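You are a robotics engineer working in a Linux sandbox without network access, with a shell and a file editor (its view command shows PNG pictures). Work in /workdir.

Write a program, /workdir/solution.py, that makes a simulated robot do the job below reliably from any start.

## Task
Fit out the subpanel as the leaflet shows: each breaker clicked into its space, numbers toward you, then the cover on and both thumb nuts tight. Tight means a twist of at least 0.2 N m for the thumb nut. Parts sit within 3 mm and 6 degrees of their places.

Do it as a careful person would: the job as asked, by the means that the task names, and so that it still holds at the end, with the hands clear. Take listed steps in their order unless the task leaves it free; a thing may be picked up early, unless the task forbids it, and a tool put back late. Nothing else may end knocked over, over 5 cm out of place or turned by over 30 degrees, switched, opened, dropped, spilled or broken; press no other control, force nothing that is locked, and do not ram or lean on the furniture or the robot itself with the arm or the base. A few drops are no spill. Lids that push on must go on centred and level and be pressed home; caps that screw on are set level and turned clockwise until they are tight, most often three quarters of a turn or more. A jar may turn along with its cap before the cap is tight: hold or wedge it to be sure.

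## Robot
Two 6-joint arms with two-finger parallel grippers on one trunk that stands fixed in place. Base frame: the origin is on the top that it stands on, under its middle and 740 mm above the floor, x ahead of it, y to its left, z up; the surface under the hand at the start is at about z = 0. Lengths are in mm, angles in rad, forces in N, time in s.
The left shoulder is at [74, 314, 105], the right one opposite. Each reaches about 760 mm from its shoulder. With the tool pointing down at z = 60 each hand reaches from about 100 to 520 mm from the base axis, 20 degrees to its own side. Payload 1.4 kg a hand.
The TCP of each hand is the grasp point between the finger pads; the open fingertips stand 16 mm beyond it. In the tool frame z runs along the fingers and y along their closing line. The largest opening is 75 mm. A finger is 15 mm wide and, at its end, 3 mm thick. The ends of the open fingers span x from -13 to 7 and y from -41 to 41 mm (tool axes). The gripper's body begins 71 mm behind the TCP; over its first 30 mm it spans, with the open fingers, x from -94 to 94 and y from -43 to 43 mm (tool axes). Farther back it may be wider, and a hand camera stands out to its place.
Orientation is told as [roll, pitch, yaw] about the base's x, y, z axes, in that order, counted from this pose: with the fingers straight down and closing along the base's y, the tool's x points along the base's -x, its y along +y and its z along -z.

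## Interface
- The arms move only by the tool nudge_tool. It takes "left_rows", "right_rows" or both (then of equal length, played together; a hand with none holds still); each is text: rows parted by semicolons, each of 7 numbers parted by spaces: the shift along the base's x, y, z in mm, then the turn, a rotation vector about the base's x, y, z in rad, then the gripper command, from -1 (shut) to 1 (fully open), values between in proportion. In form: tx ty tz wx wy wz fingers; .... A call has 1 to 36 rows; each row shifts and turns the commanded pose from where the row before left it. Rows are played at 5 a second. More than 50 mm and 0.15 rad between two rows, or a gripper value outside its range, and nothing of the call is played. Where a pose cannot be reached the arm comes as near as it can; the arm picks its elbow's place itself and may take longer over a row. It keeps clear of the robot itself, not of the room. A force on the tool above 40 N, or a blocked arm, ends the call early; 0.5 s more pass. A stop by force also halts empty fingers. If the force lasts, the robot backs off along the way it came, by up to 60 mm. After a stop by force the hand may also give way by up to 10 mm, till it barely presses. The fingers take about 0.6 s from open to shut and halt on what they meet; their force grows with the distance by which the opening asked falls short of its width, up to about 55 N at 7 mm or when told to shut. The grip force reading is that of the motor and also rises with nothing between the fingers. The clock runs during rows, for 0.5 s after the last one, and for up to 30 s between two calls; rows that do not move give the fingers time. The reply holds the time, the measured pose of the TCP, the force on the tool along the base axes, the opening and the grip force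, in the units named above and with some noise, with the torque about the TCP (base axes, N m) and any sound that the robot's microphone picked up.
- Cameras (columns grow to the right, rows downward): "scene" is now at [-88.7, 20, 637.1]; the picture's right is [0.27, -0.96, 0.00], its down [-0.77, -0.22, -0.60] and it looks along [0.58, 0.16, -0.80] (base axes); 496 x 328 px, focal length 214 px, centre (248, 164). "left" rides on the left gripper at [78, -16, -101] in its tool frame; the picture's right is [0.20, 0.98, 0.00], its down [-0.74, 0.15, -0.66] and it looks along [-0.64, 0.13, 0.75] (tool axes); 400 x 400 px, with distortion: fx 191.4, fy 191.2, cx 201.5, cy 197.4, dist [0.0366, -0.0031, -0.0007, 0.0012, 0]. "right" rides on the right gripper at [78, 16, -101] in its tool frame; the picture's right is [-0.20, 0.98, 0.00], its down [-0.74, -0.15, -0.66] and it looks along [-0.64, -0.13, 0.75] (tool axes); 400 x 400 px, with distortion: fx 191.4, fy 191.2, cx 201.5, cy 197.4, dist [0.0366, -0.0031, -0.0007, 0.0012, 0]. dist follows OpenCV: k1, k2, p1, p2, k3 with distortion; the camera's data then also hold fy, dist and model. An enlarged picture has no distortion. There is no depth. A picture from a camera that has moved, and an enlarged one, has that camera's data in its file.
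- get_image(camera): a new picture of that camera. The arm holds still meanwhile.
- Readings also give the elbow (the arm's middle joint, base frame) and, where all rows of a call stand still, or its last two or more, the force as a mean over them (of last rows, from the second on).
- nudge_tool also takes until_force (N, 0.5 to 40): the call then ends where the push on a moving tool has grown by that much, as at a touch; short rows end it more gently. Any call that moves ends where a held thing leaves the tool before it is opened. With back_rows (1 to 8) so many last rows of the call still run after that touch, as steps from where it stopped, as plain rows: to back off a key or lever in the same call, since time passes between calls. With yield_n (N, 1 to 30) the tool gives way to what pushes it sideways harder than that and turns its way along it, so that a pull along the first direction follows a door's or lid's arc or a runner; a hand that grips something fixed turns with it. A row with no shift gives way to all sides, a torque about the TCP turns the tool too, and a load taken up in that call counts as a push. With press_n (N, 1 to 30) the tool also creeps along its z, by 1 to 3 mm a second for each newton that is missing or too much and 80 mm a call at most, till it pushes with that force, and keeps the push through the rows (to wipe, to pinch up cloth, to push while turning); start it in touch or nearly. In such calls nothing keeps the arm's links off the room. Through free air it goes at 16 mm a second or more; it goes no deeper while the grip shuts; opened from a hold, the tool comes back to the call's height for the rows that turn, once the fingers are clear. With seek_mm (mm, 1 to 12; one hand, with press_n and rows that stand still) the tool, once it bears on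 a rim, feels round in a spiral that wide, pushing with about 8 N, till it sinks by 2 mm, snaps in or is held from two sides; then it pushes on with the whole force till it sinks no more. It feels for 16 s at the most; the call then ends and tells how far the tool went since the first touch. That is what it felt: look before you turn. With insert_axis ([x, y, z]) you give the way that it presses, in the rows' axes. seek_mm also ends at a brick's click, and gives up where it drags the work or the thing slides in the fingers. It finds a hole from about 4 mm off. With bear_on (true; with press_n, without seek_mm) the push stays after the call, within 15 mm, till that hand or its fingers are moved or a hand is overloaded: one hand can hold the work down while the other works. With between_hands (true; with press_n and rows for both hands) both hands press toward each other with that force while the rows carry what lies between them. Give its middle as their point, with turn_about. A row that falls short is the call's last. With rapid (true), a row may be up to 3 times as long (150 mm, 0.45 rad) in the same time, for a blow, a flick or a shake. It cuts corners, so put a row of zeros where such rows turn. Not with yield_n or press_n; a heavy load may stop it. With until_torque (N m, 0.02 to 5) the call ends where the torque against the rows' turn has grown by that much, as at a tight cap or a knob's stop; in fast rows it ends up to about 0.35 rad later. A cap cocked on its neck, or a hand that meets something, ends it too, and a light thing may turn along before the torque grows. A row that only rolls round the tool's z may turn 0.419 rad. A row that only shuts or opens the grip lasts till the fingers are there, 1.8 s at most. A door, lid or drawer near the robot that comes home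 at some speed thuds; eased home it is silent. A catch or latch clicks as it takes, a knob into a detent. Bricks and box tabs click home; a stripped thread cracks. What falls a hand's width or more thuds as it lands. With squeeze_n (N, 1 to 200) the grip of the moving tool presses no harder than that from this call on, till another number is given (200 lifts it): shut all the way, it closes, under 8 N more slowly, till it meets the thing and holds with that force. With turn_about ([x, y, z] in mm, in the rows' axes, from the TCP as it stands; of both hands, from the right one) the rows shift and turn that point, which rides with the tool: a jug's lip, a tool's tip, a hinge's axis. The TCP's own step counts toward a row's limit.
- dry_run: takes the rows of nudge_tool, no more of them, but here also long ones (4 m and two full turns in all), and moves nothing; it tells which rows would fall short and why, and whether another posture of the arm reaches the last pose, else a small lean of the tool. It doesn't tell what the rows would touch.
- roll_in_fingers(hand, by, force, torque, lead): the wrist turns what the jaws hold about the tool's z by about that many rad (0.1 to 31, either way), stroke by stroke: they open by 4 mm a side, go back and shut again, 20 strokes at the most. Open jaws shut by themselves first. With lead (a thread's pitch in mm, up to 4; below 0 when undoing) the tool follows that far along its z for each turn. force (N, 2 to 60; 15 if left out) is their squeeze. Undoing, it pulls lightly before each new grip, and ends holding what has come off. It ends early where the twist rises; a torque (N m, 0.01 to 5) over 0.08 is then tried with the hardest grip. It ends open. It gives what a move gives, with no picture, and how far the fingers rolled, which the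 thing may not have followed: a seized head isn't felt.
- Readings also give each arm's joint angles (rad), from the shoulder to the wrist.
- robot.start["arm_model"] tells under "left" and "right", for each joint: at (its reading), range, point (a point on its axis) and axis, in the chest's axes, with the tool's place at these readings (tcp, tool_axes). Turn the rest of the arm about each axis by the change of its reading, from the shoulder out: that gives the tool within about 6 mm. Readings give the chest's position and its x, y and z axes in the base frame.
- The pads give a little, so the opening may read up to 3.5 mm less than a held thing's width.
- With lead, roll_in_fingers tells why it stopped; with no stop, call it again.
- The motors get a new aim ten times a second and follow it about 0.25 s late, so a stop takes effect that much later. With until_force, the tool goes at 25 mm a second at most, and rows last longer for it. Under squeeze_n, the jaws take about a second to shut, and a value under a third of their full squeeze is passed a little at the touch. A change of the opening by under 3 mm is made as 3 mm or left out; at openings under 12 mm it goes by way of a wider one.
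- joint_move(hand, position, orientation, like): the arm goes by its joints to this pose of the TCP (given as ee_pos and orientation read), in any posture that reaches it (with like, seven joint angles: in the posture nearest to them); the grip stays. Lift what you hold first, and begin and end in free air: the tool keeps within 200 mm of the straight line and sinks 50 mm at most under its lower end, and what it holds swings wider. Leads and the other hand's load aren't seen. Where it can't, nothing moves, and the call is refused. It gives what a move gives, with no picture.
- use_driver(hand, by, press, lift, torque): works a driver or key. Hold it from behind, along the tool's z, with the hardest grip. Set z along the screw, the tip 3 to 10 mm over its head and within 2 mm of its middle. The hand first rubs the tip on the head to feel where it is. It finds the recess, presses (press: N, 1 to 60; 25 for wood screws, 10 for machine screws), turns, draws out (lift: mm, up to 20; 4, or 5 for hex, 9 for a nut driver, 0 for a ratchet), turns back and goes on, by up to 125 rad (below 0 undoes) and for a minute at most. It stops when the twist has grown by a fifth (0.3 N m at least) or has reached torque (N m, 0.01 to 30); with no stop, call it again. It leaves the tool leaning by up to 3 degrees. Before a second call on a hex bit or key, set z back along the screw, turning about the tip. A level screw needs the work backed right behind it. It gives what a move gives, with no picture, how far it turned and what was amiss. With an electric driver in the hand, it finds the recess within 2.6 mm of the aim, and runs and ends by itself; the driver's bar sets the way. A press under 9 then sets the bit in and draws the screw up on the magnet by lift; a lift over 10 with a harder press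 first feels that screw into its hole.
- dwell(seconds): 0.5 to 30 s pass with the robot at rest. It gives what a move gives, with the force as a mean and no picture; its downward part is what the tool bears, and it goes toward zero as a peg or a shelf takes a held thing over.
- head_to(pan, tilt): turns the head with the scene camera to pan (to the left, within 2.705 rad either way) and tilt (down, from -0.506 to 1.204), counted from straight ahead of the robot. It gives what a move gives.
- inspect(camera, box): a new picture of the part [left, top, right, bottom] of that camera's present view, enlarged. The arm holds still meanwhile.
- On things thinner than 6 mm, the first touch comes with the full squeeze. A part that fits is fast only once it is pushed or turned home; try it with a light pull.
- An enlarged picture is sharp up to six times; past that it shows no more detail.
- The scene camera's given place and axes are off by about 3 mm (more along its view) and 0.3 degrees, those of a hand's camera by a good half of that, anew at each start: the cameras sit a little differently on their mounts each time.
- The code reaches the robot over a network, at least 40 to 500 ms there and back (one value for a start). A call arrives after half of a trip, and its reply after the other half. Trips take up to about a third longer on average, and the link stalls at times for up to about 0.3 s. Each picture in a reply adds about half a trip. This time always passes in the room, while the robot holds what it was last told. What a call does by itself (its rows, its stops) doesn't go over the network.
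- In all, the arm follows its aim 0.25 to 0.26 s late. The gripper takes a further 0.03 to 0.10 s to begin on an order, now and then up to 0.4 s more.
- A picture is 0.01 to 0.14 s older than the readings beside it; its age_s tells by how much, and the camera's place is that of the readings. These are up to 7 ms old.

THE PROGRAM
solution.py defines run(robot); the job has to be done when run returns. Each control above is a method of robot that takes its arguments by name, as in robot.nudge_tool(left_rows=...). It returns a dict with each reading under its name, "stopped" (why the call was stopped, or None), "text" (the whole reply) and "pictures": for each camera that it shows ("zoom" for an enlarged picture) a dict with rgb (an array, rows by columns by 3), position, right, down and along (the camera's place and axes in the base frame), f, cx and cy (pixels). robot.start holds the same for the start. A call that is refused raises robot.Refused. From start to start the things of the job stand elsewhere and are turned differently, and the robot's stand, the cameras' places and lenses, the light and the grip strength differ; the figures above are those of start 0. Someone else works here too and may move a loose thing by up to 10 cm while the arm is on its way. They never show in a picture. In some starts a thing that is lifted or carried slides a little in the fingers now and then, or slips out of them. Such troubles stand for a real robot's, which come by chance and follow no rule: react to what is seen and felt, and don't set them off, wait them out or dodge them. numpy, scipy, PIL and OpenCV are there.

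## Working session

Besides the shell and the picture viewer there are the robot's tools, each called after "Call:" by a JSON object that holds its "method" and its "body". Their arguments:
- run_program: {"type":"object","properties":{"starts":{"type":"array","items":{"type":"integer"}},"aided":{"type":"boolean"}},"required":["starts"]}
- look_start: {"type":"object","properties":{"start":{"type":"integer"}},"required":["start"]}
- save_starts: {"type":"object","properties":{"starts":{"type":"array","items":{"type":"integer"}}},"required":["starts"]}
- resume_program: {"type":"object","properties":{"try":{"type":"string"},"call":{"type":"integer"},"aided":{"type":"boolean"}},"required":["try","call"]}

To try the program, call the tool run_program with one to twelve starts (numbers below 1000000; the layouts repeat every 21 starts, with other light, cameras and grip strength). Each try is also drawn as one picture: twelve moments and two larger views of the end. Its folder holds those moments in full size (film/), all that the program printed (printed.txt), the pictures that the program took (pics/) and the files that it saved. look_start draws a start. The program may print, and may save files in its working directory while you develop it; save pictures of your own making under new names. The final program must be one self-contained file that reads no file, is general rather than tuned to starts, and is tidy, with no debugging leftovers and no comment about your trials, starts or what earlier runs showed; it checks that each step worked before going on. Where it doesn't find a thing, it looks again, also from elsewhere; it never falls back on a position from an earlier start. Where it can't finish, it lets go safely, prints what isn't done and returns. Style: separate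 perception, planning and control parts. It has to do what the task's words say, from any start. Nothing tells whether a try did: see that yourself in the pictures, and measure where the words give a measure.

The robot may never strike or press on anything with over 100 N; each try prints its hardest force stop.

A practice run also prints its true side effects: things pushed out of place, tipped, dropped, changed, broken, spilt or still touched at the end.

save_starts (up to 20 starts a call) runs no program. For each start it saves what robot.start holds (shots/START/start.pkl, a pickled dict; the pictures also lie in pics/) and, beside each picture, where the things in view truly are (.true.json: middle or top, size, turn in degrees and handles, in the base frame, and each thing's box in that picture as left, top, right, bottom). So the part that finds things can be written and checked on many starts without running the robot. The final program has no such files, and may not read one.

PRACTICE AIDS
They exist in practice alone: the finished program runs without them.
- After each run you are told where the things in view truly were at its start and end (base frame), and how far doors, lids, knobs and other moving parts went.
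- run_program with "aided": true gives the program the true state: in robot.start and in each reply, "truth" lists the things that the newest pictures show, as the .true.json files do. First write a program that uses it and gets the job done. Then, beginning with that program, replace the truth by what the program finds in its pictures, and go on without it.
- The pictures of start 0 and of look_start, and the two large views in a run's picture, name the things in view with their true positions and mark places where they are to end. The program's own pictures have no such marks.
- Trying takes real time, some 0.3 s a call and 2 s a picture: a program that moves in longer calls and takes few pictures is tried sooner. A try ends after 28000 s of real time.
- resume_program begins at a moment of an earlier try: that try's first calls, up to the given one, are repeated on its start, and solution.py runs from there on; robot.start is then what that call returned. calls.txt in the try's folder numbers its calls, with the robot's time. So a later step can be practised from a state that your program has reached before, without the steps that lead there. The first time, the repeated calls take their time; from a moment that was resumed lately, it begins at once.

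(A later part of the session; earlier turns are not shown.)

```bash
cd /workdir && cat src/find.py src/fallen.py src/eyes.py
```

```text
from itertools import islice
PALETTE = {"wood": (0.433, 0.328, 0.018, 75), "floor": (0.415, 0.345, 0.015, 110), "black": (0.35, 0.328, 0.035, 24),
           "steel": (0.338, 0.332, 0.018, 130), "paper": (0.355, 0.337, 0.016, 160), "red": (0.61, 0.21, 0.07, 65),
           "green": (0.25, 0.46, 0.055, 60), "blue": (0.21, 0.295, 0.06, 70), "yellow": (0.475, 0.372, 0.035, 110),
           "brass": (0.42, 0.362, 0.02, 175), "copper": (0.52, 0.28, 0.04, 75)}
CLUES = {"panel": (("steel", "black", "copper"), 45, 50),
         "cover": (("steel", "paper"), 3, 45), "nut": (("yellow", "brass"), 13, 7), "white": (("steel", "paper"), 56, 10),
         **{colour: ((colour,), 56, 10) for colour in ("red", "green", "blue")}, "yellow": (("yellow", "brass"), 56, 10)}
GROUPS = [("black",), ("steel", "paper"), ("red", "copper"), ("green",), ("blue",), ("yellow", "brass"), ("wood", "floor")]
LARGE = ("panel", "cover")
CELL = 4.0
GRID = np.stack(np.meshgrid(np.arange(-200, 1050, CELL), np.arange(-950, 950, CELL), indexing="ij"), -1)
WITHIN_REACH = np.hypot(np.maximum(GRID[..., 0] - 60, -4 * (GRID[..., 0] - 60)), np.abs(GRID[..., 1]) - 300) < 880


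def shades(rgb):
    """For each pixel, the chance that it is of each colour of the palette (red and green share, spread, brightness)."""
    rgb = np.asarray(rgb, np.float32) + 8
    total = rgb.sum(-1)
    red, green, light = rgb[..., 0] / total, rgb[..., 1] / total, np.log(total / 3)
    chances = {name: np.exp(-0.5 * (((red - r) ** 2 + 3 * (green - g) ** 2) / width ** 2
                                    + ((light - np.log(level + 8)) / 0.45) ** 2)) / width + 1e-12
               for name, (r, g, width, level) in PALETTE.items()}
    whole = sum(chances.values())
    return {name: (chance / whole).astype(np.float32) for name, chance in chances.items()}


def grouped(chances):
    """The chances of the palette's colours, summed over those that are hard to tell apart."""
    return np.stack([sum(chances[name] for name in group) for group in GROUPS], -1)


def silhouettes(view, scene):
    """A mask of the pixels that the solids of a scene cover."""
    mask = np.zeros(view.rgb.shape[:2], np.uint8)
    for solids, T in scene:
        for solid in solids:
            local = apply(inv(view.T) @ T, solid.vertices)
            if local[:, 2].max() > 5:
                corners = view.pixels(np.maximum(local, [-np.inf, -np.inf, 5])).clip(-5000, 5000)
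                cv2.fillConvexPoly(mask, cv2.convexHull(corners.round().astype(np.int32)), 1)
    return cv2.dilate(mask, np.ones((3, 3), np.uint8)).astype(np.float32)


def from_above(view, image, z):
    """A picture's values on the level plane at height z, as a map over the grid."""
    local = apply(inv(view.T), np.dstack([GRID, np.full(GRID.shape[:2], z)]))
    uv = np.where(local[..., 2:] > 0.35 * np.linalg.norm(local, axis=2, keepdims=True), view.pixels(local), -99)
    return cv2.remap(image, *uv.astype(np.float32).transpose(2, 0, 1), cv2.INTER_LINEAR)


def candidates(views, kind, rest, scene, area):
    """Places (x, y) where the colours suggest a thing of this kind, the likeliest first, each with its best view."""
    names, z, size = CLUES[kind]
    z = z if upright(rest) else 1.5 * rest[2, 3]
    maps = []
    for view in views:
        free = 1 - silhouettes(view, scene + view.robot) * (1.0 if kind in LARGE else 0.6)
        clue = cv2.GaussianBlur(from_above(view, sum(view.shades[n] for n in names) * free, z), (0, 0), size / CELL)
        if kind not in LARGE:
            beside = ("wood", "floor") if kind == "nut" else ("black",)
            near = cv2.GaussianBlur(from_above(view, sum(view.shades[n] for n in beside), z - 12), (0, 0), 22 / CELL)
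            clue *= np.minimum(near / (0.6 if kind == "nut" else 0.2), 1)
        maps.append(clue)
    evidence = np.max(maps, 0) * area
    peaks = np.argwhere((evidence == cv2.dilate(evidence, np.ones((9, 9), np.uint8))) & (evidence > 0.05))
    for i, j in sorted(peaks, key=lambda p: -evidence[tuple(p)]):
        point = np.r_[GRID[i, j], z]
        seeing = [v for v, m in zip(views, maps) if m[i, j] > 0.6 * evidence[i, j]]
        view = min(seeing, key=lambda v: np.abs(v.project(point) / v.size - 0.5).max())
        offset = point - view.T[:3, 3]
        if cast(view.T[:3, 3], unit(offset)[None], scene + view.robot)[0][0] > np.linalg.norm(offset) + 10:
            yield point[:2], view


def likeness(view, kind, T, others):
    """How well the colours within a thing's outline agree with its own, from 0 to 1."""
    corners = view.project(apply(T, np.concatenate([solid.vertices for solid in SOLIDS[kind]])))
    low, high = np.maximum(corners.min(0), 0), np.minimum(corners.max(0), view.size - 1)
    uv = np.stack(np.meshgrid(*np.linspace(low, high, 40).T), -1).reshape(-1, 2)
    rays = unit(view.rays(uv))
    depth, colour = cast(view.T[:3, 3], rays, [(SOLIDS[kind], T)])
    shown = (depth < cast(view.T[:3, 3], rays, others)[0]) & np.isfinite(colour[:, 0]) & (low < high).all()
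    if shown.sum() < 20:
        return 0.0
    seen, due = shades(sample(view.blurred(0.7), uv[None, shown])[0]), shades(colour[shown] * 0.8)
    groups = [("black",), ("steel", "paper"), ("red", "copper"), ("green",), ("blue",), ("yellow", "brass")]
    agreed = []
    for group in groups:
        there = sum(due[name] for name in group) > 0.5
        if there.mean() > 0.12:
            allowed = group + ("black",) * (kind in LARGE)
            agreed.append(sum(seen[name] for name in allowed)[there].mean())
    return float(min(agreed, default=0.0))


def resting(shift, turn, rest=np.eye(4)):
    """The covariance of a thing that rests on the table, known to so many mm and degrees."""
    return carried(spread([shift, shift, 0.8], [0.3, 0.3, turn]), rest)


def examine(view, kind, rest, xy, others, tries=3):
    """The best fit, at any turn, of a thing that rests near a place."""
    random, size = np.random.default_rng(0), CLUES[kind][2]
    turns = [0.0] if kind == "nut" else np.radians(np.arange(0, 360, 30))
    finds = []
    for turn in turns:
        T = flat_pose(*xy, turn) @ rest
        outline = Outline(view, SOLIDS[kind], T, others, border=-10)
        if len(outline) > 7:
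            steps = random.uniform(-1, 1, (3000 if kind in LARGE else 400, 3)) * [1.8 * size, 1.8 * size, 0.3]
            poses = np.tile(np.eye(4), (len(steps), 1, 1))
            poses[:, :3, :3], poses[:, :2, 3] = rot((turn + steps[:, 2:]) * UP), xy + steps[:, :2]
            score = outline.scores(poses @ rest, T, 2.5 if kind in LARGE else 1.5, most=90)
            finds.append((score.max(), poses[score.argmax()] @ rest))

    def fitted(T, reach):
        return settle([view], SOLIDS[kind], T, T, resting(size, 15, rest_of(kind, T)), lambda _: others, reach)

    fits = [fitted(T, 5.0) for _, T in sorted(finds, key=lambda find: -find[0])[:tries]]
    if fits and kind != "nut":
        fits.append(fitted(max(fits, key=lambda fit: fit.support).T @ flat_pose(0, 0, np.pi), 4.0))
    return max(fits, key=lambda fit: fit.support, default=None)


def overlaps(T, scene):
    """Whether the place T on the table is taken by something in the scene."""
    point = T[:3, 3] * [1, 1, 0] + 1.5 * UP
    return any((solid.planes @ np.r_[apply(inv(S), point), 1] < 0).all() for solids, S in scene for solid in solids)


def find(views, kind, scene, area):
    """The pose of a thing of this kind, within an area of the grid, that the scene doesn't hold yet, or None."""
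    best, merit = None, 0.0
    for rest in RESTS[kind][:2] + RESTS[kind][3:4]:
        for xy, view in islice(candidates(views, kind, rest, scene, area), 8 if upright(rest) else 3):
            others = scene + view.robot + [(TABLE, np.eye(4))]
            fit = examine(view, kind, rest, xy, others)
            if fit is not None and fit.count > (60 if kind in LARGE else 9) and not overlaps(fit.T, scene):
                alike = likeness(view, kind, fit.T, others)
                LOG.append((kind, xy, fit.T[:3, 3], fit.T[2, :3], round(fit.support, 2), fit.count, round(alike, 2)))  #D
                worth = fit.support + alike / 2 - 0.08 * (not upright(rest))
                if fit.support > 0.5 and alike > 0.3 and worth > merit:
                    best, merit = fit.T, worth
            if merit > 0.95:
                return rested(kind, best)
    return None if best is None else rested(kind, best)


def find_leaflet(views, panel, scene):
    """The pose, behind the panel, in which the leaflet's sheet best covers what looks like paper, or None."""
    u, v = np.meshgrid(np.linspace(-1.25, 1.25, 11), np.linspace(-0.25, 1.25, 10))
    points = np.stack([211 * u, 149 * v - 95, 265 * v], -1).reshape(-1, 3)
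    inside = ((np.abs(u) < 0.9) & (np.abs(v - 0.5) < 0.45)).ravel()
    outside = ((np.abs(u) > 1.1) | (np.abs(v - 0.5) > 0.55)).ravel()
    maps = [cv2.GaussianBlur((2 * (view.shades["paper"] + view.shades["steel"]) + view.shades["black"] - 0.8)
                             * (1 - silhouettes(view, scene + view.robot)), (0, 0), 1.5) for view in views]

    def scores(places):
        at = apply(panel, points @ rot(places[:, 2:] * UP).transpose(0, 2, 1) + places[:, None] * [1, 1, 0])
        seen = sum(cv2.remap(image, *view.project(at).astype(np.float32).transpose(2, 0, 1), cv2.INTER_LINEAR)
                   for view, image in zip(views, maps))
        return seen[:, inside].mean(1) - 0.4 * seen[:, outside].mean(1)

    random, fits = np.random.default_rng(0), []
    others = scene + views[0].robot + [(TABLE, np.eye(4))]
    for turn in (-0.5, 0.0, 0.5):
        low, high = np.array([-400, 180, turn - 0.3]), np.array([400, 550, turn + 0.3])
        places = random.uniform(low, high, (5000, 3))
        for step in (30, 15, 7):
            places = np.repeat(places[np.argsort(-scores(places))[:40]], 40, 0)
            places = np.clip(places + random.normal(size=places.shape) * [step, step, step / 200], low, high)
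        T = panel @ flat_pose(*places[scores(places).argmax()])
        facing = sorted(views, key=lambda view: -unit(T[:3, 3] - view.T[:3, 3]) @ view.T[:3, 2])
        if scores(places).max() > 0.15 * len(views):
            fits.append(locate(facing, SOLIDS["leaflet"], T, resting(12, 3), lambda _: others, 2))
            print("leaflet", T[:2, 3], round(np.degrees(yaw_of(T))), round(scores(places).max(), 2), round(fits[-1].support, 2), fits[-1].count)  #D
    return level(max(fits, key=lambda fit: fit.support).T) if fits else None


def table_outline(views, anchors):
    """The convex area of the table: what has its colour and adjoins the points that are known to lie on it."""
    cells = ((np.array(anchors) - GRID[0, 0]) / CELL).astype(np.int32)[:, ::-1]
    known = cv2.fillConvexPoly(np.zeros(GRID.shape[:2], np.uint8), cv2.convexHull(cells), 1) > 0
    alike = np.zeros(known.shape, np.uint8)
    for view in views:
        rgb = from_above(view, view.blurred(1.3), 0) + 1
        hue = (rgb[..., 1] - rgb[..., 2]) / np.maximum(rgb[..., 0] - rgb[..., 2], 1)
        wooden = from_above(view, view.shades["wood"] + view.shades["floor"], 0) > 0.8
        if (wooden & known).sum() > 500:
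            alike |= wooden & (hue < np.median(hue[wooden & known]) + 0.05)
    alike = cv2.morphologyEx(alike, cv2.MORPH_OPEN, np.ones((13, 13), np.uint8))
    labels = cv2.connectedComponents(alike)[1]
    near = cv2.distanceTransform((~known).astype(np.uint8), cv2.DIST_L2, 3) * CELL < 220
    return ConvexHull(GRID[known | near & np.isin(labels, labels[known & (labels > 0)])]).equations


def skin(kind):
    """Points all over a thing, with their normals and colour groups; each stands for the same area."""
    corners = np.concatenate([solid.vertices for solid in SOLIDS[kind]])
    low, high = corners.min(0), corners.max(0)
    counts = np.round((high - low) / np.linalg.norm(high - low) * 14).astype(int).clip(1)
    ticks = [a + (np.arange(n) + 0.5) * (b - a) / n for a, b, n in zip(low, high, counts)]
    rows = []
    for axis, normal in [(axis, sign * np.eye(3)[axis]) for axis in range(3) for sign in (1, -1)]:
        aims = np.stack(np.meshgrid(*[[0.0] if k == axis else ticks[k] for k in range(3)]), -1).reshape(-1, 3)
        rays = unit(aims - 2e4 * normal)
        depth, colour = cast(2e4 * normal, rays, [(SOLIDS[kind], np.eye(4))])
        hit = np.isfinite(depth)
        rows.append(np.c_[2e4 * normal + rays[hit] * depth[hit, None], np.tile(normal, (hit.sum(), 1)),
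                          grouped(shades(colour[hit] * 0.8)).argmax(1)])
    rows = np.concatenate(rows)
    return rows[:, :3], rows[:, 3:6], rows[:, 6].astype(int)


SKINS = {kind: skin(kind) for kind in ("cover", "nut", *PAINT)}


class Surprise:
    """For each pixel of a view and each colour group: the log odds that something of that colour
    stands there, against the scene as it is known."""

    def __init__(self, view, scene):
        self.view, size = view, tuple(int(v) for v in view.size)
        uv = np.stack(np.meshgrid(*[np.linspace(0, v - 1, v // 3) for v in size]), -1)
        depth, colour = cast(view.T[:3, 3], unit(view.rays(uv)), scene + view.robot + [(TABLE, np.eye(4))])
        due = np.where(np.isnan(colour[:, :1]), 1, grouped(shades(np.nan_to_num(colour) * 0.8))).astype(np.float32)
        due[:, 0] = np.maximum(due[:, 0], 0.2)
        due = cv2.resize(cv2.dilate(due.reshape(*uv.shape[:2], -1), np.ones((3, 3))), size)
        self.depth = cv2.resize(np.minimum(depth, 5e3).reshape(uv.shape[:2]), size, interpolation=cv2.INTER_NEAREST)
        seen = grouped(view.shades)
        self.odds = np.log((seen + 0.1) / ((seen * due).sum(-1, keepdims=True) + 0.1))

    def at(self, local, groups):
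        """The odds at points in the camera's frame, and whether the points would be in sight."""
        uv = np.rint(self.view.pixels(local)).astype(np.int32)
        u, v = uv[..., 0].clip(0, self.view.size[0] - 1), uv[..., 1].clip(0, self.view.size[1] - 1)
        shown = (u == uv[..., 0]) & (v == uv[..., 1]) & (local[..., 2] > 20)
        return self.odds[v, u, groups], shown & (np.linalg.norm(local, axis=-1) < self.depth[v, u] + 4)

    def weigh(self, kind, poses):
        """For each pose of a thing: the odds summed over what would be seen of it, and the area of that."""
        points, normals, groups = SKINS[kind]
        local = (inv(self.view.T) @ poses).astype(np.float32)
        turned = local[:, :3, :3].transpose(0, 2, 1)
        points = points.astype(np.float32) @ turned + local[:, None, :3, 3]
        odds, shown = self.at(points, groups)
        area = np.maximum(-(normals.astype(np.float32) @ turned * unit(points)).sum(-1), 0) * shown * np.where(groups, 2.5, 1)
        return (odds * area).sum(1), area.sum(1)


def find_fallen(views, kind, scene, hulls, last):
    """The pose, at any tilt, of a thing that has fallen from the pose last and may lean on others, or None."""
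    random, maps = np.random.default_rng(0), [Surprise(view, scene) for view in views]
    points, _, groups = SKINS[kind]
    middle, size = points.mean(0), np.ptp(points, axis=0).max()
    obstacles = Obstacles(hulls + [(TABLE, np.eye(4))])
    corners = points[ConvexHull(points).vertices[::2]]

    def merit(poses):
        apart = obstacles.apart(corners @ poses[:, :3, :3].transpose(0, 2, 1) + poses[:, None, :3, 3])
        misfit = np.maximum(-apart - 3, 0).mean(1) * 4 + np.maximum(apart.min(1) - 8, 0)
        return sum(each.weigh(kind, poses)[0] for each in maps) / len(maps) - 2 * misfit

    def shaken(poses, count, shift, turn):
        poses = np.repeat(poses, count, 0)
        moves = random.normal(size=(len(poses), 6)) * np.repeat([shift, turn], 3)
        moves[::count] = 0
        centres = poses[:, :3, :3] @ middle + poses[:, :3, 3] + moves[:, :3]
        poses[:, :3, :3] = rot(moves[:, 3:]) @ poses[:, :3, :3]
        poses[:, :3, 3] = centres - poses[:, :3, :3] @ middle
        return poses

    if kind == "cover":
        poses = shaken(pose(last[:3, :3], last[:3, 3] * [1, 1, 0] + UP * min(last[2, 3], 80))[None], 9000, 30, 0.2)
    else:
        places = last[:3, 3] * [1, 1, 0] + random.uniform([-200, -200, 4], [200, 200, 150], (400000, 3))
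        poses = []
        for group in np.unique(groups[np.bincount(groups)[groups] > 10]):
            odds = sum(np.prod(each.at(apply(inv(each.view.T), places), group), 0) for each in maps)
            likely = places[np.argsort(-odds)[:1500]]
            turns = Rotation.from_quat(random.normal(size=(6000, 4))).as_matrix()
            marks = random.choice(points[groups == group], len(turns))
            poses += [pose(R, place - R @ mark) for R, place, mark in zip(turns, random.choice(likely, len(turns)), marks)]
        poses = np.array(poses)
    for keep, step in ((150, 1.0), (150, 0.7), (100, 0.5), (60, 0.4), (40, 0.25), (40, 0.15)):
        poses = poses[np.argsort(-merit(poses))[:keep]]
        poses = shaken(poses, 25, step * size / 12, step * (0.05 if kind == "cover" else 0.3))
        poses = poses[merit(poses).reshape(keep, -1).argmax(1) + 25 * np.arange(keep)]

    def fitted(T, reach):
        cov = carried(spread(size / 12, 12), pose(None, -middle))
        return settle(views, SOLIDS[kind], T, T, cov, lambda _: scene + views[0].robot[:1] + [(TABLE, np.eye(4))], reach)

    fits, score = [], merit(poses)
    while len(fits) < 6 and score.max() > 0:
        T = poses[score.argmax()]
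        score[np.abs((poses - T)[:, :3, :3]).max((1, 2)) + np.linalg.norm((poses - T)[:, :3] @ np.r_[middle, 1], axis=1) / size < 0.4] = 0
        fits.append(fitted(T, 7.0))
        LOG.append((T, fits[-1], merit(np.array([T, fits[-1].T]))))  #D
    return fits, maps
KINDS = ["panel", "leaflet", "cover", "green", "red", "red", "blue", "blue", "yellow", "white", "nut", "nut"]


class Thing:
    """Something on the table: its pose, how many mm that may be off, whether it sits in the panel,
    and the grips that have failed on it where it lies."""

    def __init__(self, kind, T, doubt):
        self.kind, self.T, self.doubt, self.fitted, self.failed = kind, T, doubt, False, []


class Eyes:
    """Keeps the list of the things on the table true to what the cameras see."""

    def __init__(self, robot, arms):
        self.robot, self.arms, self.things, self.area = robot, arms, [], WITHIN_REACH

    @property
    def arm(self):
        return self.arms[0]

    def all(self, kind):
        return [thing for thing in self.things if thing.kind == kind]

    def missing(self):
        return [kind for i, kind in enumerate(KINDS) if KINDS[:i].count(kind) >= len(self.all(kind))]

    def scene(self, without=()):
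        return [(SOLIDS[thing.kind], thing.T) for thing in self.things if thing not in without]

    def prepared(self, view):
        view.shades = shades(view.blurred(0.7))
        view.robot = [(MAST, np.eye(4))] + [part for arm in self.arms for part in arm.solids()]
        return view

    def survey(self):
        """Look over the table with the head's camera for the things that are missing. Gives the wide views."""
        wide, near = [], []
        for pan in (0.45, -0.45):
            self.robot.head_to(pan=pan, tilt=0.95)
            wide.append(self.prepared(View(self.robot.get_image(camera="scene")["pictures"]["scene"])))
            w, h = (int(v) for v in wide[-1].size)
            for x, y in ((0, 0), (0.46, 0), (0, 0.46), (0.46, 0.46)):
                part = [int(x * w), int(y * h), int((x + 0.54) * w), int((y + 0.54) * h)]
                near.append(self.prepared(View(self.robot.inspect(camera="scene", box=part)["pictures"]["zoom"])))
        self.collect(wide, near, 9.0)
        return wide

    def collect(self, wide, near, doubt):
        for kind in self.missing():
            if kind == "leaflet":
                T = find_leaflet(wide, self.all("panel")[0].T, self.scene()) if self.all("panel") else None
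            else:
                T = find(wide if kind in LARGE else near, kind, self.scene(), self.area)
            if T is not None:
                self.things.append(Thing(kind, T, doubt))
                print("found", kind, T[:2, 3].round(), round(np.degrees(yaw_of(T))), "" if upright(T) else T[2, :3])  #D

    def hand_view(self, points=None, margin=0.0):
        """A picture from the working hand, enlarged round these points if any are given."""
        arm = self.arm
        if points is None:
            return self.prepared(arm.view())
        local = apply(inv(arm.pose() @ arm.camera), points)
        uv, size = arm.lens.pixels(local), arm.lens.size
        low, high = np.clip(uv.min(0), 0, size), np.clip(uv.max(0), 0, size)
        side = np.clip((high - low).max() + 2 * margin * arm.lens.f[0] / max(local[:, 2].min(), 60), 80, size.min())
        corner = np.clip((low + high - side) / 2, 0, size - side)
        return self.prepared(arm.view(np.r_[corner, corner + side]) if side < 0.85 * size.min() else arm.view())

    def view_of(self, thing):
        corners = np.concatenate([solid.vertices for solid in SOLIDS[thing.kind]])
        return self.hand_view(apply(thing.T, corners), 8 + 2 * thing.doubt)

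    def fit(self, view, thing, cov, held=None):
        """A resting thing's pose in a view of the hand, in which all the table may seem a little shifted."""
        riders = [other for other in self.things if other.fitted and thing.kind == "panel"]
        solids = SOLIDS[thing.kind] + [s.moved(inv(thing.T) @ rider.T) for rider in riders for s in SOLIDS[rider.kind]]
        rest = self.scene([thing, held] + riders) + [(TABLE, np.eye(4))]
        in_hand = [] if held is None else [(SOLIDS[held.kind], held.T)]
        cov = cov + carried(self.arm.doubt(), inv(self.arm.pose()) @ thing.T)
        return locate([view], solids, thing.T, cov,
                      lambda T: [(parts, T @ inv(thing.T) @ S) for parts, S in rest] + view.robot + in_hand)

    def confirm(self, view, thing):
        """The fit of a loose thing near where it was last seen, and whether it is to be believed."""
        fit = self.fit(view, thing, resting(thing.doubt, 0.6 * thing.doubt, rest_of(thing.kind, thing.T)))
        others = self.scene([thing]) + view.robot
        return fit, fit.count > 12 and fit.support > 0.45 and likeness(view, thing.kind, fit.T, others) > 0.25

    def look_at(self, thing):
        """Look at a loose thing and what lies round it. Gives its pose as the hand sees it, or None if it has gone."""
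        view = self.view_of(thing)
        fit, there = self.confirm(view, thing)
        print("look", thing.kind, round(fit.support, 2), fit.count, there, dg(twist_between(thing.T, fit.T)))  #D
        if there and thing.kind != "nut":
            T = fit.T @ flat_pose(0, 0, np.pi)
            others = self.scene([thing]) + view.robot + [(TABLE, fit.T)]
            turned = settle([view], SOLIDS[thing.kind], T, T, spread(1, 1), lambda _: others, 4.0)
            fit = turned if turned.support > fit.support + 0.04 else fit
            print("   turned", round(turned.support, 2))  #D
        if there:
            thing.T, thing.doubt = rested(thing.kind, fit.T), 3.0
        else:
            self.things.remove(thing)
        self.look_round(thing)
        return fit.T if there else None

    def look_round(self, known=None):
        """Bring the loose things in the hand's view up to date, and seek the missing ones in it."""
        view = self.hand_view()
        for thing in list(self.things):
            near = np.linalg.norm(thing.T[:3, 3] - self.arm.pose()[:3, 3]) < 260
            if near and thing is not known and thing.kind in GRIPS and not thing.fitted:
                fit, there = self.confirm(view, thing)
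                if there and fit.count > 25:
                    thing.T, thing.doubt = rested(thing.kind, fit.T), min(thing.doubt, 5.0)
                elif fit.count > 50 and fit.support < 0.3:
                    print("gone", thing.kind, round(fit.support, 2), fit.count)  #D
                    self.things.remove(thing)
        self.collect([view], [view], 6.0)

    def sight_panel(self, view, held=None):
        """The panel's pose as the hand sees it, or None. It is the mark from which the arm learns its own errors."""
        panel, arm = self.all("panel")[0], self.arm
        fit = self.fit(view, panel, resting(0.3, 0.1), held)
        print("panel", round(fit.support, 2), fit.count, dg(twist_between(panel.T, fit.T)))  #D
        if fit.support < 0.4 or fit.count < 60:
            return None
        seen = inv(arm.pose()) @ fit.T
        arm.learn(panel.T @ inv(seen), carried(fit.cov, inv(seen)))
        view.T = arm.pose() @ arm.camera
        return arm.pose() @ seen

    def track_panel(self):
        """Look with the head whether the panel has been moved, and if so take note of it."""
        panel = self.all("panel")[0]
        self.robot.head_to(pan=float(np.arctan2(panel.T[1, 3], panel.T[0, 3] + 90)), tilt=0.95)
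        view = self.prepared(View(self.robot.get_image(camera="scene")["pictures"]["scene"]))
        fit = max((self.fit(view, panel, resting(shift, shift / 4)) for shift in (2, 25, 50)), key=lambda fit: fit.support)
        print("track panel", round(fit.support, 2), fit.count, dg(twist_between(panel.T, fit.T)))  #D
        if fit.support > 0.5 and np.abs(twist_between(panel.T, fit.T) * [1, 1, 0, 0, 0, 150]).max() > 8:
            move = level(fit.T) @ inv(panel.T)
            for thing in self.things:
                thing.T = move @ thing.T if thing is panel or thing.fitted else thing.T

    def sight_stud(self, view, foot, held):
        """Where a stud stands that was expected at the pose foot (on the table beneath it)."""
        others = self.scene(self.all("panel") + [held]) + view.robot + [(SOLIDS[held.kind], held.T)]
        fit = locate([view], stud_solids(), foot, spread([1, 1, 0.1], 0.01), lambda _: others)
        print("stud", round(fit.support, 2), fit.count, dg(twist_between(foot, fit.T)))  #D
        return fit.T if fit.support > 0.5 and fit.count > 15 else foot

    def look_at_nut(self, nut, T):
        """The pose of a nut on its stud, expected at T, or None if it isn't there."""
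        nut.T, nut.doubt = T, 3.0
        view = self.view_of(nut)
        fit = self.fit(view, nut, spread([1.5, 1.5, 2], 0.1))
        print("nut", round(fit.support, 2), fit.count, dg(twist_between(T, fit.T)))  #D
        return fit.T if fit.support > 0.45 and fit.count > 20 else None

    def in_hand(self, view, thing, held, cov):
        """The pose of a held thing in the tool's frame, or None if it isn't seen there."""
        tool = self.arm.pose()
        others = self.scene([thing]) + [(gripper_solids(self.arm.gap), tool), (TABLE, np.eye(4))]
        fit = locate([view], SOLIDS[thing.kind], tool @ held, cov, lambda _: others)
        print("in hand", round(fit.support, 2), fit.count, dg(twist_between(tool @ held, fit.T)))  #D
        return inv(tool) @ fit.T if fit.support > 0.35 and fit.count > 20 else None
```

```bash
cd /workdir && cat src/plan.py
```

```text
def breaker_hulls(colour):
    w = 24.8 if colour == "green" else 12.2
    return [box((-w, w), (-38, 38), (0, SHOULDER_Z), None), box((-w, w), (-22, 22), (SHOULDER_Z, 71), None)]


def panel_hulls():
    hulls = [box((-155, 155), (-107, 107), (0, 18), None), box((-135, 135), (-95, 95), (18, SEAT_Z), None),
             box((-90, 90), (12, 24), (18, 43), None), box((-115, 50), (66, 76), (18, 34), None)]
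    for s in (-1, 1):
        hulls += [box((s * 132, s * 135), (-95, 95), (18, RIM_Z), None), box((-135, 135), (s * 92, s * 95), (18, RIM_Z), None),
                  box((-108, 108), (s * 39, s * 42), (18, 37), None)]
    return hulls + [box((x - r, x + r), (y - r, y + r), (18, z), None) for x, y in STUDS for r, z in ((8, RIM_Z), (3, STUD_Z))]


HULLS = {"panel": panel_hulls(),
         "cover": [box((-135, 135), (-95, 95), (0, 3), None), box((-106, 106), (-27, 27), (3, 21), None)],
         "nut": [cylinder(0, 0, 13, (0, 16), None, 8)],
         "leaflet": [Solid([(x, y, z) for x in (-212, 212) for y, z in ((-97, 0), (110, 0), (50, 267), (60, 267))], None)],
         **{colour: breaker_hulls(colour) for colour in PAINT}}
FINGERTIP = np.array([(-7, 0, 17.5), (5, 0, 17.5), (7, 0, 5), (-13, 0, 5)])
PAD = np.array([-1.0, 0.0, 10.0])
TURNS = np.arange(12) * np.pi / 6


def load_balls(kind):
    """Balls (x, y, z, radius) that stand for a carried thing, in its own frame."""
    if kind == "cover":
        return np.array([(x, y, 1.5, 1.5) for x in np.linspace(-135, 135, 12) for y in np.linspace(-95, 95, 9)])
    if kind == "nut":
        return np.array([(x, y, 5, 5) for x in (-7, 7) for y in (-7, 7)])
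    w = 19 if kind == "green" else 6
    return np.array([(x, y, z, 6) for x in (-w, 0, w) for y in (-33, -11, 11, 33) for z in (6, 23, 40)])


def hand_balls(gap, camera):
    """Balls (x, y, z, radius) that cover the gripper and its camera, in the tool frame."""
    finger = [(3, 2, 14, 2.5), (-5, 2, 14, 2.5), (4, 3, 5, 3.5), (-10, 3, 5, 4), (2, 4, -8, 5), (-17, 5, -8, 6),
              (0, 7, -24, 8), (-26, 8, -24, 9), (-3, 10, -42, 11), (-25, 10, -42, 11), (-46, 10, -42, 11)]
    finger += [(x, 13, -62, 14) for x in (-6, -31, -56, -81)]
    balls = [(x, s * (gap / 2 + y), z, r) for x, y, z, r in finger for s in (-1, 1)]
    balls += [(x, y, -87, 18) for x in (-77, -44, -11) for y in (-27, 0, 27)]
    balls += [(-44, 0, z, 33) for z in (-115, -145)]
    balls += [(*(camera + [6, 0, -8]), 17.5)] + [(x, camera[1] * x / 84, x / 5 - 128, 7) for x in (5, 25, 45, 62)]
    return np.array(balls, float)


class Grip:
    """A way to take a thing. T: the tool's pose in the thing's frame; held: the same once the pads have squared it.
    Steady grips are those with which the thing may be fitted."""

    def __init__(self, turn, lean, floor, width, at=(0.0, 0.0), skew=0.0, cost=0.0, steady=False):
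        R = rot(UP * turn) @ rot([0, lean, 0]) @ np.diag([1.0, -1.0, -1.0])
        self.tip = FINGERTIP[(FINGERTIP @ R[2]).argmin()]
        pad = np.array([*at, floor - (self.tip - PAD) @ R[2]])
        self.held = pose(R, pad - R @ PAD)
        self.T = pose(None, pad) @ flat_pose(0, 0, skew) @ pose(None, -pad) @ self.held
        self.width, self.opening = width, min(width + 22 + 70 * abs(skew), FULL_GAP)
        self.cost, self.steady = cost + abs(lean - 0.14) + abs(skew), steady


def grips_for(kind):
    """A breaker is held off its middle, so that the fingers stay clear of its neighbour in the panel."""
    steep, leaning = np.arange(-0.12, 0.4, 0.1), np.r_[np.arange(0.48, 1.0, 0.1), np.arange(1.04, 1.3, 0.05)]
    inward = [-0.25, -0.4, -0.55]
    if kind == "cover":
        grips = [Grip(turn, lean, 4.0, 53, steady=lean < 0.4) for turn in (0, np.pi) for lean in [*steep, *leaning[:3]]]
    elif kind == "nut":
        grips = [Grip(turn, lean, 4.0, 25, steady=lean in steep) for turn in TURNS for lean in [*steep, *leaning[:4], *inward[:2]]]
    else:
        grips = [Grip(turn, lean, SHOULDER_Z + 1.2, 44, (3, 0), steady=True) for turn in (0, np.pi) for lean in steep]
        grips += [Grip(turn, lean, SHOULDER_Z + 0.8, 44, skew=skew, cost=0.25 + 2 * abs(skew))
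                  for turn in (0, np.pi) for lean in [*steep, *leaning, *inward] for skew in (0, -0.2, 0.2, -0.35, 0.35)]
        grips += [Grip(turn, lean, floor, 49.4 if kind == "green" else 24, (0, y), skew, 0.15 + abs(y) / 100)
                  for turn in (np.pi / 2, -np.pi / 2) for lean in [*steep, *leaning, *inward]
                  for skew in (0, -0.25, 0.25, -0.5, 0.5, -0.7, 0.7)
                  for y, floor in ((0, 40), (0, 49), (12, 47), (-12, 47), (25, 30), (-25, 30))]
    return sorted(grips, key=lambda grip: grip.cost)


def toppled_grips_for(colour):
    """Grips on a breaker that lies on a side or an end; the first ones can stand it up in one move."""
    leans = [sign * lean for lean in (1.0, 0.9, 0.8, 1.1, 1.2, 0.7, 1.35, 1.5, 1.7, 1.9, 2.1) for sign in (1, -1)]
    return [grip for lean in leans for side in (1, -1) for grip in (
        Grip(np.pi / 2 * (1 - side), lean, SHOULDER_Z + 2.5, 44),
        Grip(np.pi / 2 * side, lean, 24, 49.4 if colour == "green" else 24, (0, 20 * side * np.sign(lean))))]


def dragged(T, point, way, length):
    """The poses that the cover passes when this point of it is drawn along a way (a unit vector)."""
    gyration, step, poses = 88.0, 10.0, [T]
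    while len(poses) <= length / step:
        lever = T[:2, :2] @ point
        turn = step * (lever[0] * way[1] - lever[1] * way[0]) / (gyration ** 2 + lever @ lever)
        turned = flat_pose(0, 0, yaw_of(T) + turn)
        T = pose(turned[:3, :3], np.r_[T[:2, 3] + lever + step * way - turned[:2, :2] @ point, 0])
        poses.append(T)
    return np.array(poses)


GRIPS = {kind: grips_for(kind) for kind in ("cover", "nut", *PAINT)}
TOPPLED_GRIPS = {colour: toppled_grips_for(colour) for colour in PAINT}
TWISTING = [Grip(0, lean, 5.0, 25) for lean in (0.24, 0.34, 0.12, 0.44, 0.0)]


class Obstacles:
    """The convex solids of a scene, for telling distances quickly."""

    def __init__(self, scene):
        planes = [solid.planes @ inv(T) for solids, T in scene for solid in solids]
        self.planes, self.starts = np.concatenate(planes), np.cumsum([0] + [len(p) for p in planes[:-1]])

    def apart(self, points):
        """About how far each point is from the nearest solid; never more than it truly is."""
        return np.maximum.reduceat(points @ self.planes[:, :3].T + self.planes[:, 3], self.starts, axis=-1).min(-1)


class Planner:
    """Grips, free spots and free ways for one arm among the things on the table."""

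    def __init__(self, arm, idle, things):
        self.arm, self.things = arm, things
        p = arm.kin.points
        wrist = apply(arm.kin.tool, arm.kin.wrist)
        self.arm_balls = [(2, np.array([(*(p[2] + (p[3] - p[2]) * s), 38) for s in (0.2, 0.4, 0.6, 0.8, 1)])),
                          (3, np.array([(*wrist, 42), (*(wrist + (p[4] - wrist) * 1.4), 36)]))]
        ends = [*idle.kin.chain(idle.q)[0][1:4], *apply(idle.pose(), [idle.kin.wrist, (-20, 0, -50)])]
        berth = [capsule(a, b, radius) for a, b, radius in zip(ends, ends[1:], (55, 70, 80, 125))]
        self.fixed = [(MAST + berth, np.eye(4))] + [(FOOT + [capsule(0 * UP, 105 * UP, radius)], pose(None, each.kin.base))
                                                    for each, radius in ((arm, 72), (idle, 80))]
        self.table = None

    def obstacles(self, ignore=()):
        return Obstacles(self.fixed + [(HULLS[thing.kind], thing.T) for thing in self.things if thing not in ignore])

    def clearance(self, path, gap, obstacles, load=None, tips=True, table=True):
        """For each set of link angles, the least distance from the arm, hand and load to anything."""
        arm, q = self.arm, np.atleast_2d(path)
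        links, tool = pose(None, arm.errors[6:9]) @ arm.kin.links(q + arm.errors[:6]), arm.pose(q)
        hand = hand_balls(gap, arm.camera[:3, 3])
        groups = [(tool, hand if tips else hand[hand[:, 2] < -15])] + [(links[:, j], b) for j, b in self.arm_balls]
        if load is not None:
            groups.append((tool @ load[1], load_balls(load[0])))
        centres = [b[:, :3] @ T[:, :3, :3].transpose(0, 2, 1) + T[:, None, :3, 3] for T, b in groups]
        shoulder, elbow = (links[:, None, 1, :3] @ np.r_[point, 1] for point in arm.kin.points[1:3])
        along = ((centres[0] - shoulder) * (elbow - shoulder)).sum(-1, keepdims=True) / arm.kin.upper ** 2
        upper_arm = np.linalg.norm(centres[0] - shoulder - along.clip(0, 1) * (elbow - shoulder), axis=-1) - 42
        centres, radii = np.concatenate(centres, 1), np.concatenate([b[:, 3] for _, b in groups])
        apart = np.minimum(obstacles.apart(centres), centres[..., 2] if table else np.inf)
        return np.minimum((apart - radii).min(1), (upper_arm - groups[0][1][:, 3]).min(1))

    def reach(self, T, most=1.3):
        """Link angles for the tool pose, leaning outward as little as its reach demands."""
        out = unit((T[:3, 3] - self.arm.kin.base) * [1, 1, 0])
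        for lean in np.arange(0, most + 0.01, 0.04):
            q, margin = self.arm.solve(pose(rot(np.cross(out, UP) * lean) @ T[:3, :3], T[:3, 3]))
            if margin > 0.04:
                return q
        return None

    def above(self, T, height):
        """The tool pose from which to come down to T: higher by so much, and drawn in or leant as its reach demands."""
        out = unit((T[:3, 3] - self.arm.kin.base) * [1, 1, 0])
        for lean, back in ((0, 0), (0, 0.3), (0.1, 0), (0.2, 0), (0.1, 0.5), (0.3, 0.3)):
            raised = pose(rot(np.cross(out, UP) * lean) @ T[:3, :3], T[:3, 3] + height * (UP - back * out))
            if self.arm.solve(raised)[1] > 0.04:
                return raised
        return None

    def allows(self, tool, gap, obstacles, rise=15.0, room=6.0):
        """Whether the hand can be at this pose, and go straight up from there."""
        path = []
        for up in (0, rise):
            q, margin = self.arm.solve(pose(None, UP * up) @ tool)
            if margin < 0.05:
                return False
            path.append(q)
        return (self.clearance(path, gap, obstacles, tips=False).min() > room
                and self.clearance(path, gap, obstacles).min() > 0 and self.above(tool, 55) is not None)

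    def takes(self, kind, T, grips, obstacles, room=6.0):
        """Those of the grips that the hand can take on a thing that stands at T."""
        own = Obstacles([(HULLS[kind], np.eye(4))])
        for grip in grips:
            if self.allows(T @ grip.T, grip.opening, obstacles, room=room):
                balls = hand_balls(grip.opening, self.arm.camera[:3, 3])
                if (own.apart(apply(grip.T, balls[:, :3])) - balls[:, 3]).min() > -0.5:
                    yield grip

    def picks(self, thing, obstacles, grips=None):
        """The grips that the hand can take on a thing where it is, but for those like one that has failed on it."""
        grips = grips if grips is not None else (GRIPS if upright(thing.T) else TOPPLED_GRIPS)[thing.kind]
        fresh = (grip for grip in grips
                 if all(np.linalg.norm(twist_between(grip.T, old.T)[3:]) > 0.15 for old in thing.failed))
        return self.takes(thing.kind, thing.T, fresh, obstacles)

    def on_table(self, xy):
        """How far points lie inside the table's outline."""
        return -(xy @ self.table[:, :2].T + self.table[:, 2]).max(-1)

    def spots(self, thing, goal_yaw, rest):
        """Free poses on the table to which a thing could be moved, the handiest first."""
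        xy, base, yaw = GRID[::7, ::7].reshape(-1, 2), self.arm.kin.base[:2], yaw_of(thing.T)
        xy = xy[(self.on_table(xy) > (110 if thing.kind == "cover" else 70)) & (np.linalg.norm(xy - base, axis=1) < 620)]
        places = np.c_[xy, np.zeros(len(xy))]
        remote = np.linalg.norm(xy - thing.T[:2, 3], axis=1) + 2 * np.abs(np.linalg.norm(xy - base, axis=1) - 380)
        obstacles, balls, found = self.obstacles([thing]), load_balls(thing.kind), []
        for turn in yaw + np.r_[wrap(goal_yaw - yaw) * np.array([0, 0.5, 1]), -0.5, 0.5] if upright(thing.T) else TURNS:
            T = flat_pose(0, 0, turn) @ rest
            rooms = (obstacles.apart(apply(T, balls[:, :3]) + places[:, None]) - balls[:, 3]).min(1)
            costs = remote + 60 * abs(wrap(goal_yaw - turn)) * upright(rest) - 4 * np.minimum(rooms, 55)
            found += [(cost, pose(None, place) @ T) for cost, place, room in zip(costs, places, rooms) if room > 20]
        return [T for _, T in sorted(found, key=lambda spot: spot[0])]

    def spot_for(self, thing, holds, next_grips, goal_yaw, suits=lambda T: True, rest=np.eye(4)):
        """One of the holds (grip, tool pose on the thing) and a spot to put the thing, where a next grip can follow."""
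        obstacles = self.obstacles([thing])
        for T in self.spots(thing, goal_yaw, rest)[:700] if holds else ():
            grip = next((g for g, held in holds if self.allows(T @ held, g.opening, obstacles, room=8)), None)
            if grip and suits(T) and next(self.takes(thing.kind, T, next_grips, obstacles, 14), None):
                return grip, T
        return None

    def goal_grips(self, thing, goal):
        """The grips with which a thing can be set at its goal."""
        obstacles = self.obstacles([thing])
        goals = [goal @ flat_pose(0, 0, turn) for turn in (TURNS if thing.kind == "nut" else [0])]
        return [grip for grip in GRIPS[thing.kind]
                if grip.steady and any(self.allows(T @ grip.T, grip.opening, obstacles, 25, 3) for T in goals)]

    def stroke(self, nut, seat, held, gap):
        """The longest clockwise turn that the tool can give a nut round its seat: the nut's poses along it."""
        obstacles, runs = self.obstacles([nut]), [[]]
        poses = [seat @ flat_pose(0, 0, turn) for turn in np.arange(0, 2 * np.pi, 0.1)]
        for T, (q, margin) in sorted(((T, self.arm.solve(T @ held)) for T in poses), key=lambda step: self.arm.roll(step[1][0])):
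            if margin > 0.04 and abs(q[5]) < 1.8 and self.clearance(q, gap, obstacles, tips=False)[0] > 5:
                runs[-1].append(T)
            else:
                runs.append([])
        return max(runs, key=len)

    def staging(self, thing, goal_grips, goal_yaw, suits=lambda T: True):
        """A grip and a spot that bring a thing a step nearer to being taken with one of the goal grips."""
        holds = [(grip, grip.held) for grip in islice(self.picks(thing, self.obstacles([thing])), 6)]
        if upright(thing.T):
            return self.spot_for(thing, holds, goal_grips, goal_yaw, suits)
        righting = [grip for grip in TOPPLED_GRIPS[thing.kind] if grip.T[2, 2] < -0.4]
        return (self.spot_for(thing, [hold for hold in holds if hold[0] in righting], GRIPS[thing.kind][:60], goal_yaw, suits)
                or self.spot_for(thing, holds, righting[:12], goal_yaw, suits, rest_of(thing.kind, thing.T)))

    def next_move(self, thing, goal):
        """What to take next, with which grip, and where to put it down on the way (None: carry it to its goal)."""
        grips = self.goal_grips(thing, goal)
        direct = upright(thing.T) and next(self.picks(thing, self.obstacles([thing]), grips), None)
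        if direct:
            return thing, direct, None
        staged = self.staging(thing, grips, yaw_of(goal))
        if staged:
            return thing, *staged
        loose = [other for other in self.things if other.kind in GRIPS and not other.fitted]
        for grip in islice(self.picks(thing, self.obstacles(loose)), 3):
            def clear_of(kind, T):
                return self.allows(thing.T @ grip.T, grip.opening, Obstacles([(HULLS[kind], T)]))

            def well_clear_of(kind, T):
                q = self.arm.solve(thing.T @ grip.T)[0]
                return self.clearance(q, grip.opening, Obstacles([(HULLS[kind], T)]), table=False)[0] > 30
            for other in loose:
                if other is not thing and not clear_of(other.kind, other.T):
                    steady = [g for g in GRIPS[other.kind] if g.steady]
                    staged = self.staging(other, steady, yaw_of(goal), lambda T: well_clear_of(other.kind, T))
                    if staged:
                        return other, *staged
        return None

    def fingertip_poses(self, point):
        """Tool poses, steepest first, that put the shut fingers' tip on a point."""
        out = point - self.arm.kin.base
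        for lean in np.arange(0.1, 1.15, 0.1):
            for roll in (0, 0.8, -0.8, 1.2, -1.2, 1.5, -1.5, 1.8, -1.8):
                R = rot(UP * np.arctan2(out[1], out[0])) @ rot([0, -lean, 0]) @ TOOL_DOWN @ rot(UP * roll)
                yield pose(R, point - R @ FINGERTIP[(FINGERTIP @ R[2]).argmin()])

    def drag_for(self, cover):
        """A tool pose with its fingertips in the cover's slot, and the shift that best draws the cover within reach."""
        obstacles, base = self.obstacles([cover]), self.arm.kin.base
        own, balls = Obstacles([(SOLIDS["cover"], cover.T)]), hand_balls(0, self.arm.camera[:3, 3])
        least = balls[:, 3] + np.where(balls[:, 2] < -50, 8, -4)
        rim = np.array([(x, y, 2) for x, y, _, _ in load_balls("cover") if abs(x) > 134 or abs(y) > 94])
        at_first = obstacles.apart(apply(cover.T, rim)).min()
        wrists = np.array([apply(Grip(turn, 0.3, 4.0, 53).T, self.arm.kin.wrist) for turn in (0, np.pi)])
        haven, options = (self.spots(cover, yaw_of(cover.T), np.eye(4)) or [pose(None, base)])[0], []
        for x in (-70, -50, -25, 0, 25, 50, 70):
            tools = [T for y in (0, -9, 9) for T in self.fingertip_poses(apply(cover.T, [x, y, 3.5]))
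                     if (own.apart(apply(T, balls[:, :3])) > least).all() and self.allows(T, 0, obstacles, room=10)]
            tools = sorted(tools, key=lambda T: T[2, 2])[:8]
            for angle in np.arange(24) * np.pi / 12 if tools else ():
                way = np.array([np.cos(angle), np.sin(angle)])
                paths = np.array([dragged(cover.T, np.array([x + slide, 0]), way, 220) for slide in np.sign(x) * np.array([5, 25])])
                room = obstacles.apart(rim @ paths[..., :3, :3].swapaxes(-1, -2) + paths[..., None, :3, 3]).min((0, 2))
                fine = (room >= np.minimum(16, at_first - 1 + np.arange(len(room)))) & (self.on_table(paths[0, :, :2, 3]) > 80)
                for n in range(4, len(room) if fine.all() else fine.argmin(), 2):
                    far = np.linalg.norm((apply(paths[0, n], wrists) - base)[:, :2], axis=1).min()
                    far = max(far, 400) + 0.5 * np.linalg.norm((paths[0, n] - haven)[:2, 3])
                    options.append((far - 0.7 * min(room[n], 60) + 0.5 * n + 150 * tools[0][2, 2], tools, np.r_[way * (10 * n + 10), 0]))
        for _, tools, shift in sorted(options, key=lambda option: option[0]):
            for T in tools:
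                if all(self.allows(pose(None, shift * s) @ T, 0, obstacles, room=10) for s in (1, 0.75, 0.5, 0.25)):
                    return T, shift
        return None

    def route(self, start, goal, gap, load=None, ignore=(), room=22.0):
        """Link angles to pass through from start to goal, keeping room round the arm. None: no way found."""
        obstacles, limits = self.obstacles(ignore), self.arm.kin.limits
        ends = np.array([start, goal])
        at_ends = self.clearance(ends, gap, obstacles, load)
        lever = np.array([400, 450, 350, 240, 200, 120])

        def free(a, b):
            path = np.linspace(a, b, int(np.linalg.norm((b - a) * lever) / 14) + 2)
            away = np.linalg.norm((path[:, None] - ends) * lever, axis=2)
            needed = np.minimum(room, (at_ends - 1 + 0.12 * away).min(1))
            return (self.clearance(path, gap, obstacles, load) >= needed).all()

        def lifted(q):
            T = self.arm.pose(q)
            inward = unit((self.arm.kin.base - T[:3, 3]) * [1, 1, 0])
            found = [self.reach(pose(None, UP * up + inward * back) @ T)
                     for back in (0, 70, 140) for up in (40, 90, 150, 220)]
            return [q] + [v for v in found if v is not None and free(q, v)]

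        def length(path):
            return np.linalg.norm(np.diff(path, axis=0) * lever, axis=1).sum()

        if free(start, goal):
            return [goal]
        firsts, lasts = lifted(start), lifted(goal)
        for a, b in sorted(((a, b) for a in firsts for b in lasts), key=lambda v: length([start, *v, goal])):
            if free(a, b):
                return [v for v in (a, b) if v is not start and v is not goal] + [goal]
        random, ways = np.random.default_rng(0), []
        for _ in range(150):
            via = start + (goal - start) * random.uniform() + random.normal(size=6) * [0.15, 0.4, 0.4, 0.4, 0.3, 0.3]
            via = np.clip(via - [0, 0.3, 0, 0, 0, 0], limits[:, 0] + 0.1, limits[:, 1] - 0.1)
            if self.arm.solve(self.arm.pose(via))[1] > 0.05:
                a = next((v for v in firsts if free(v, via)), None)
                b = None if a is None else next((v for v in lasts if free(via, v)), None)
                if b is not None:
                    ways.append([v for v in (a, via, b) if v is not start and v is not goal] + [goal])
            if len(ways) > 3:
                break
        return min(ways, key=lambda way: length([start] + way), default=None)
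```

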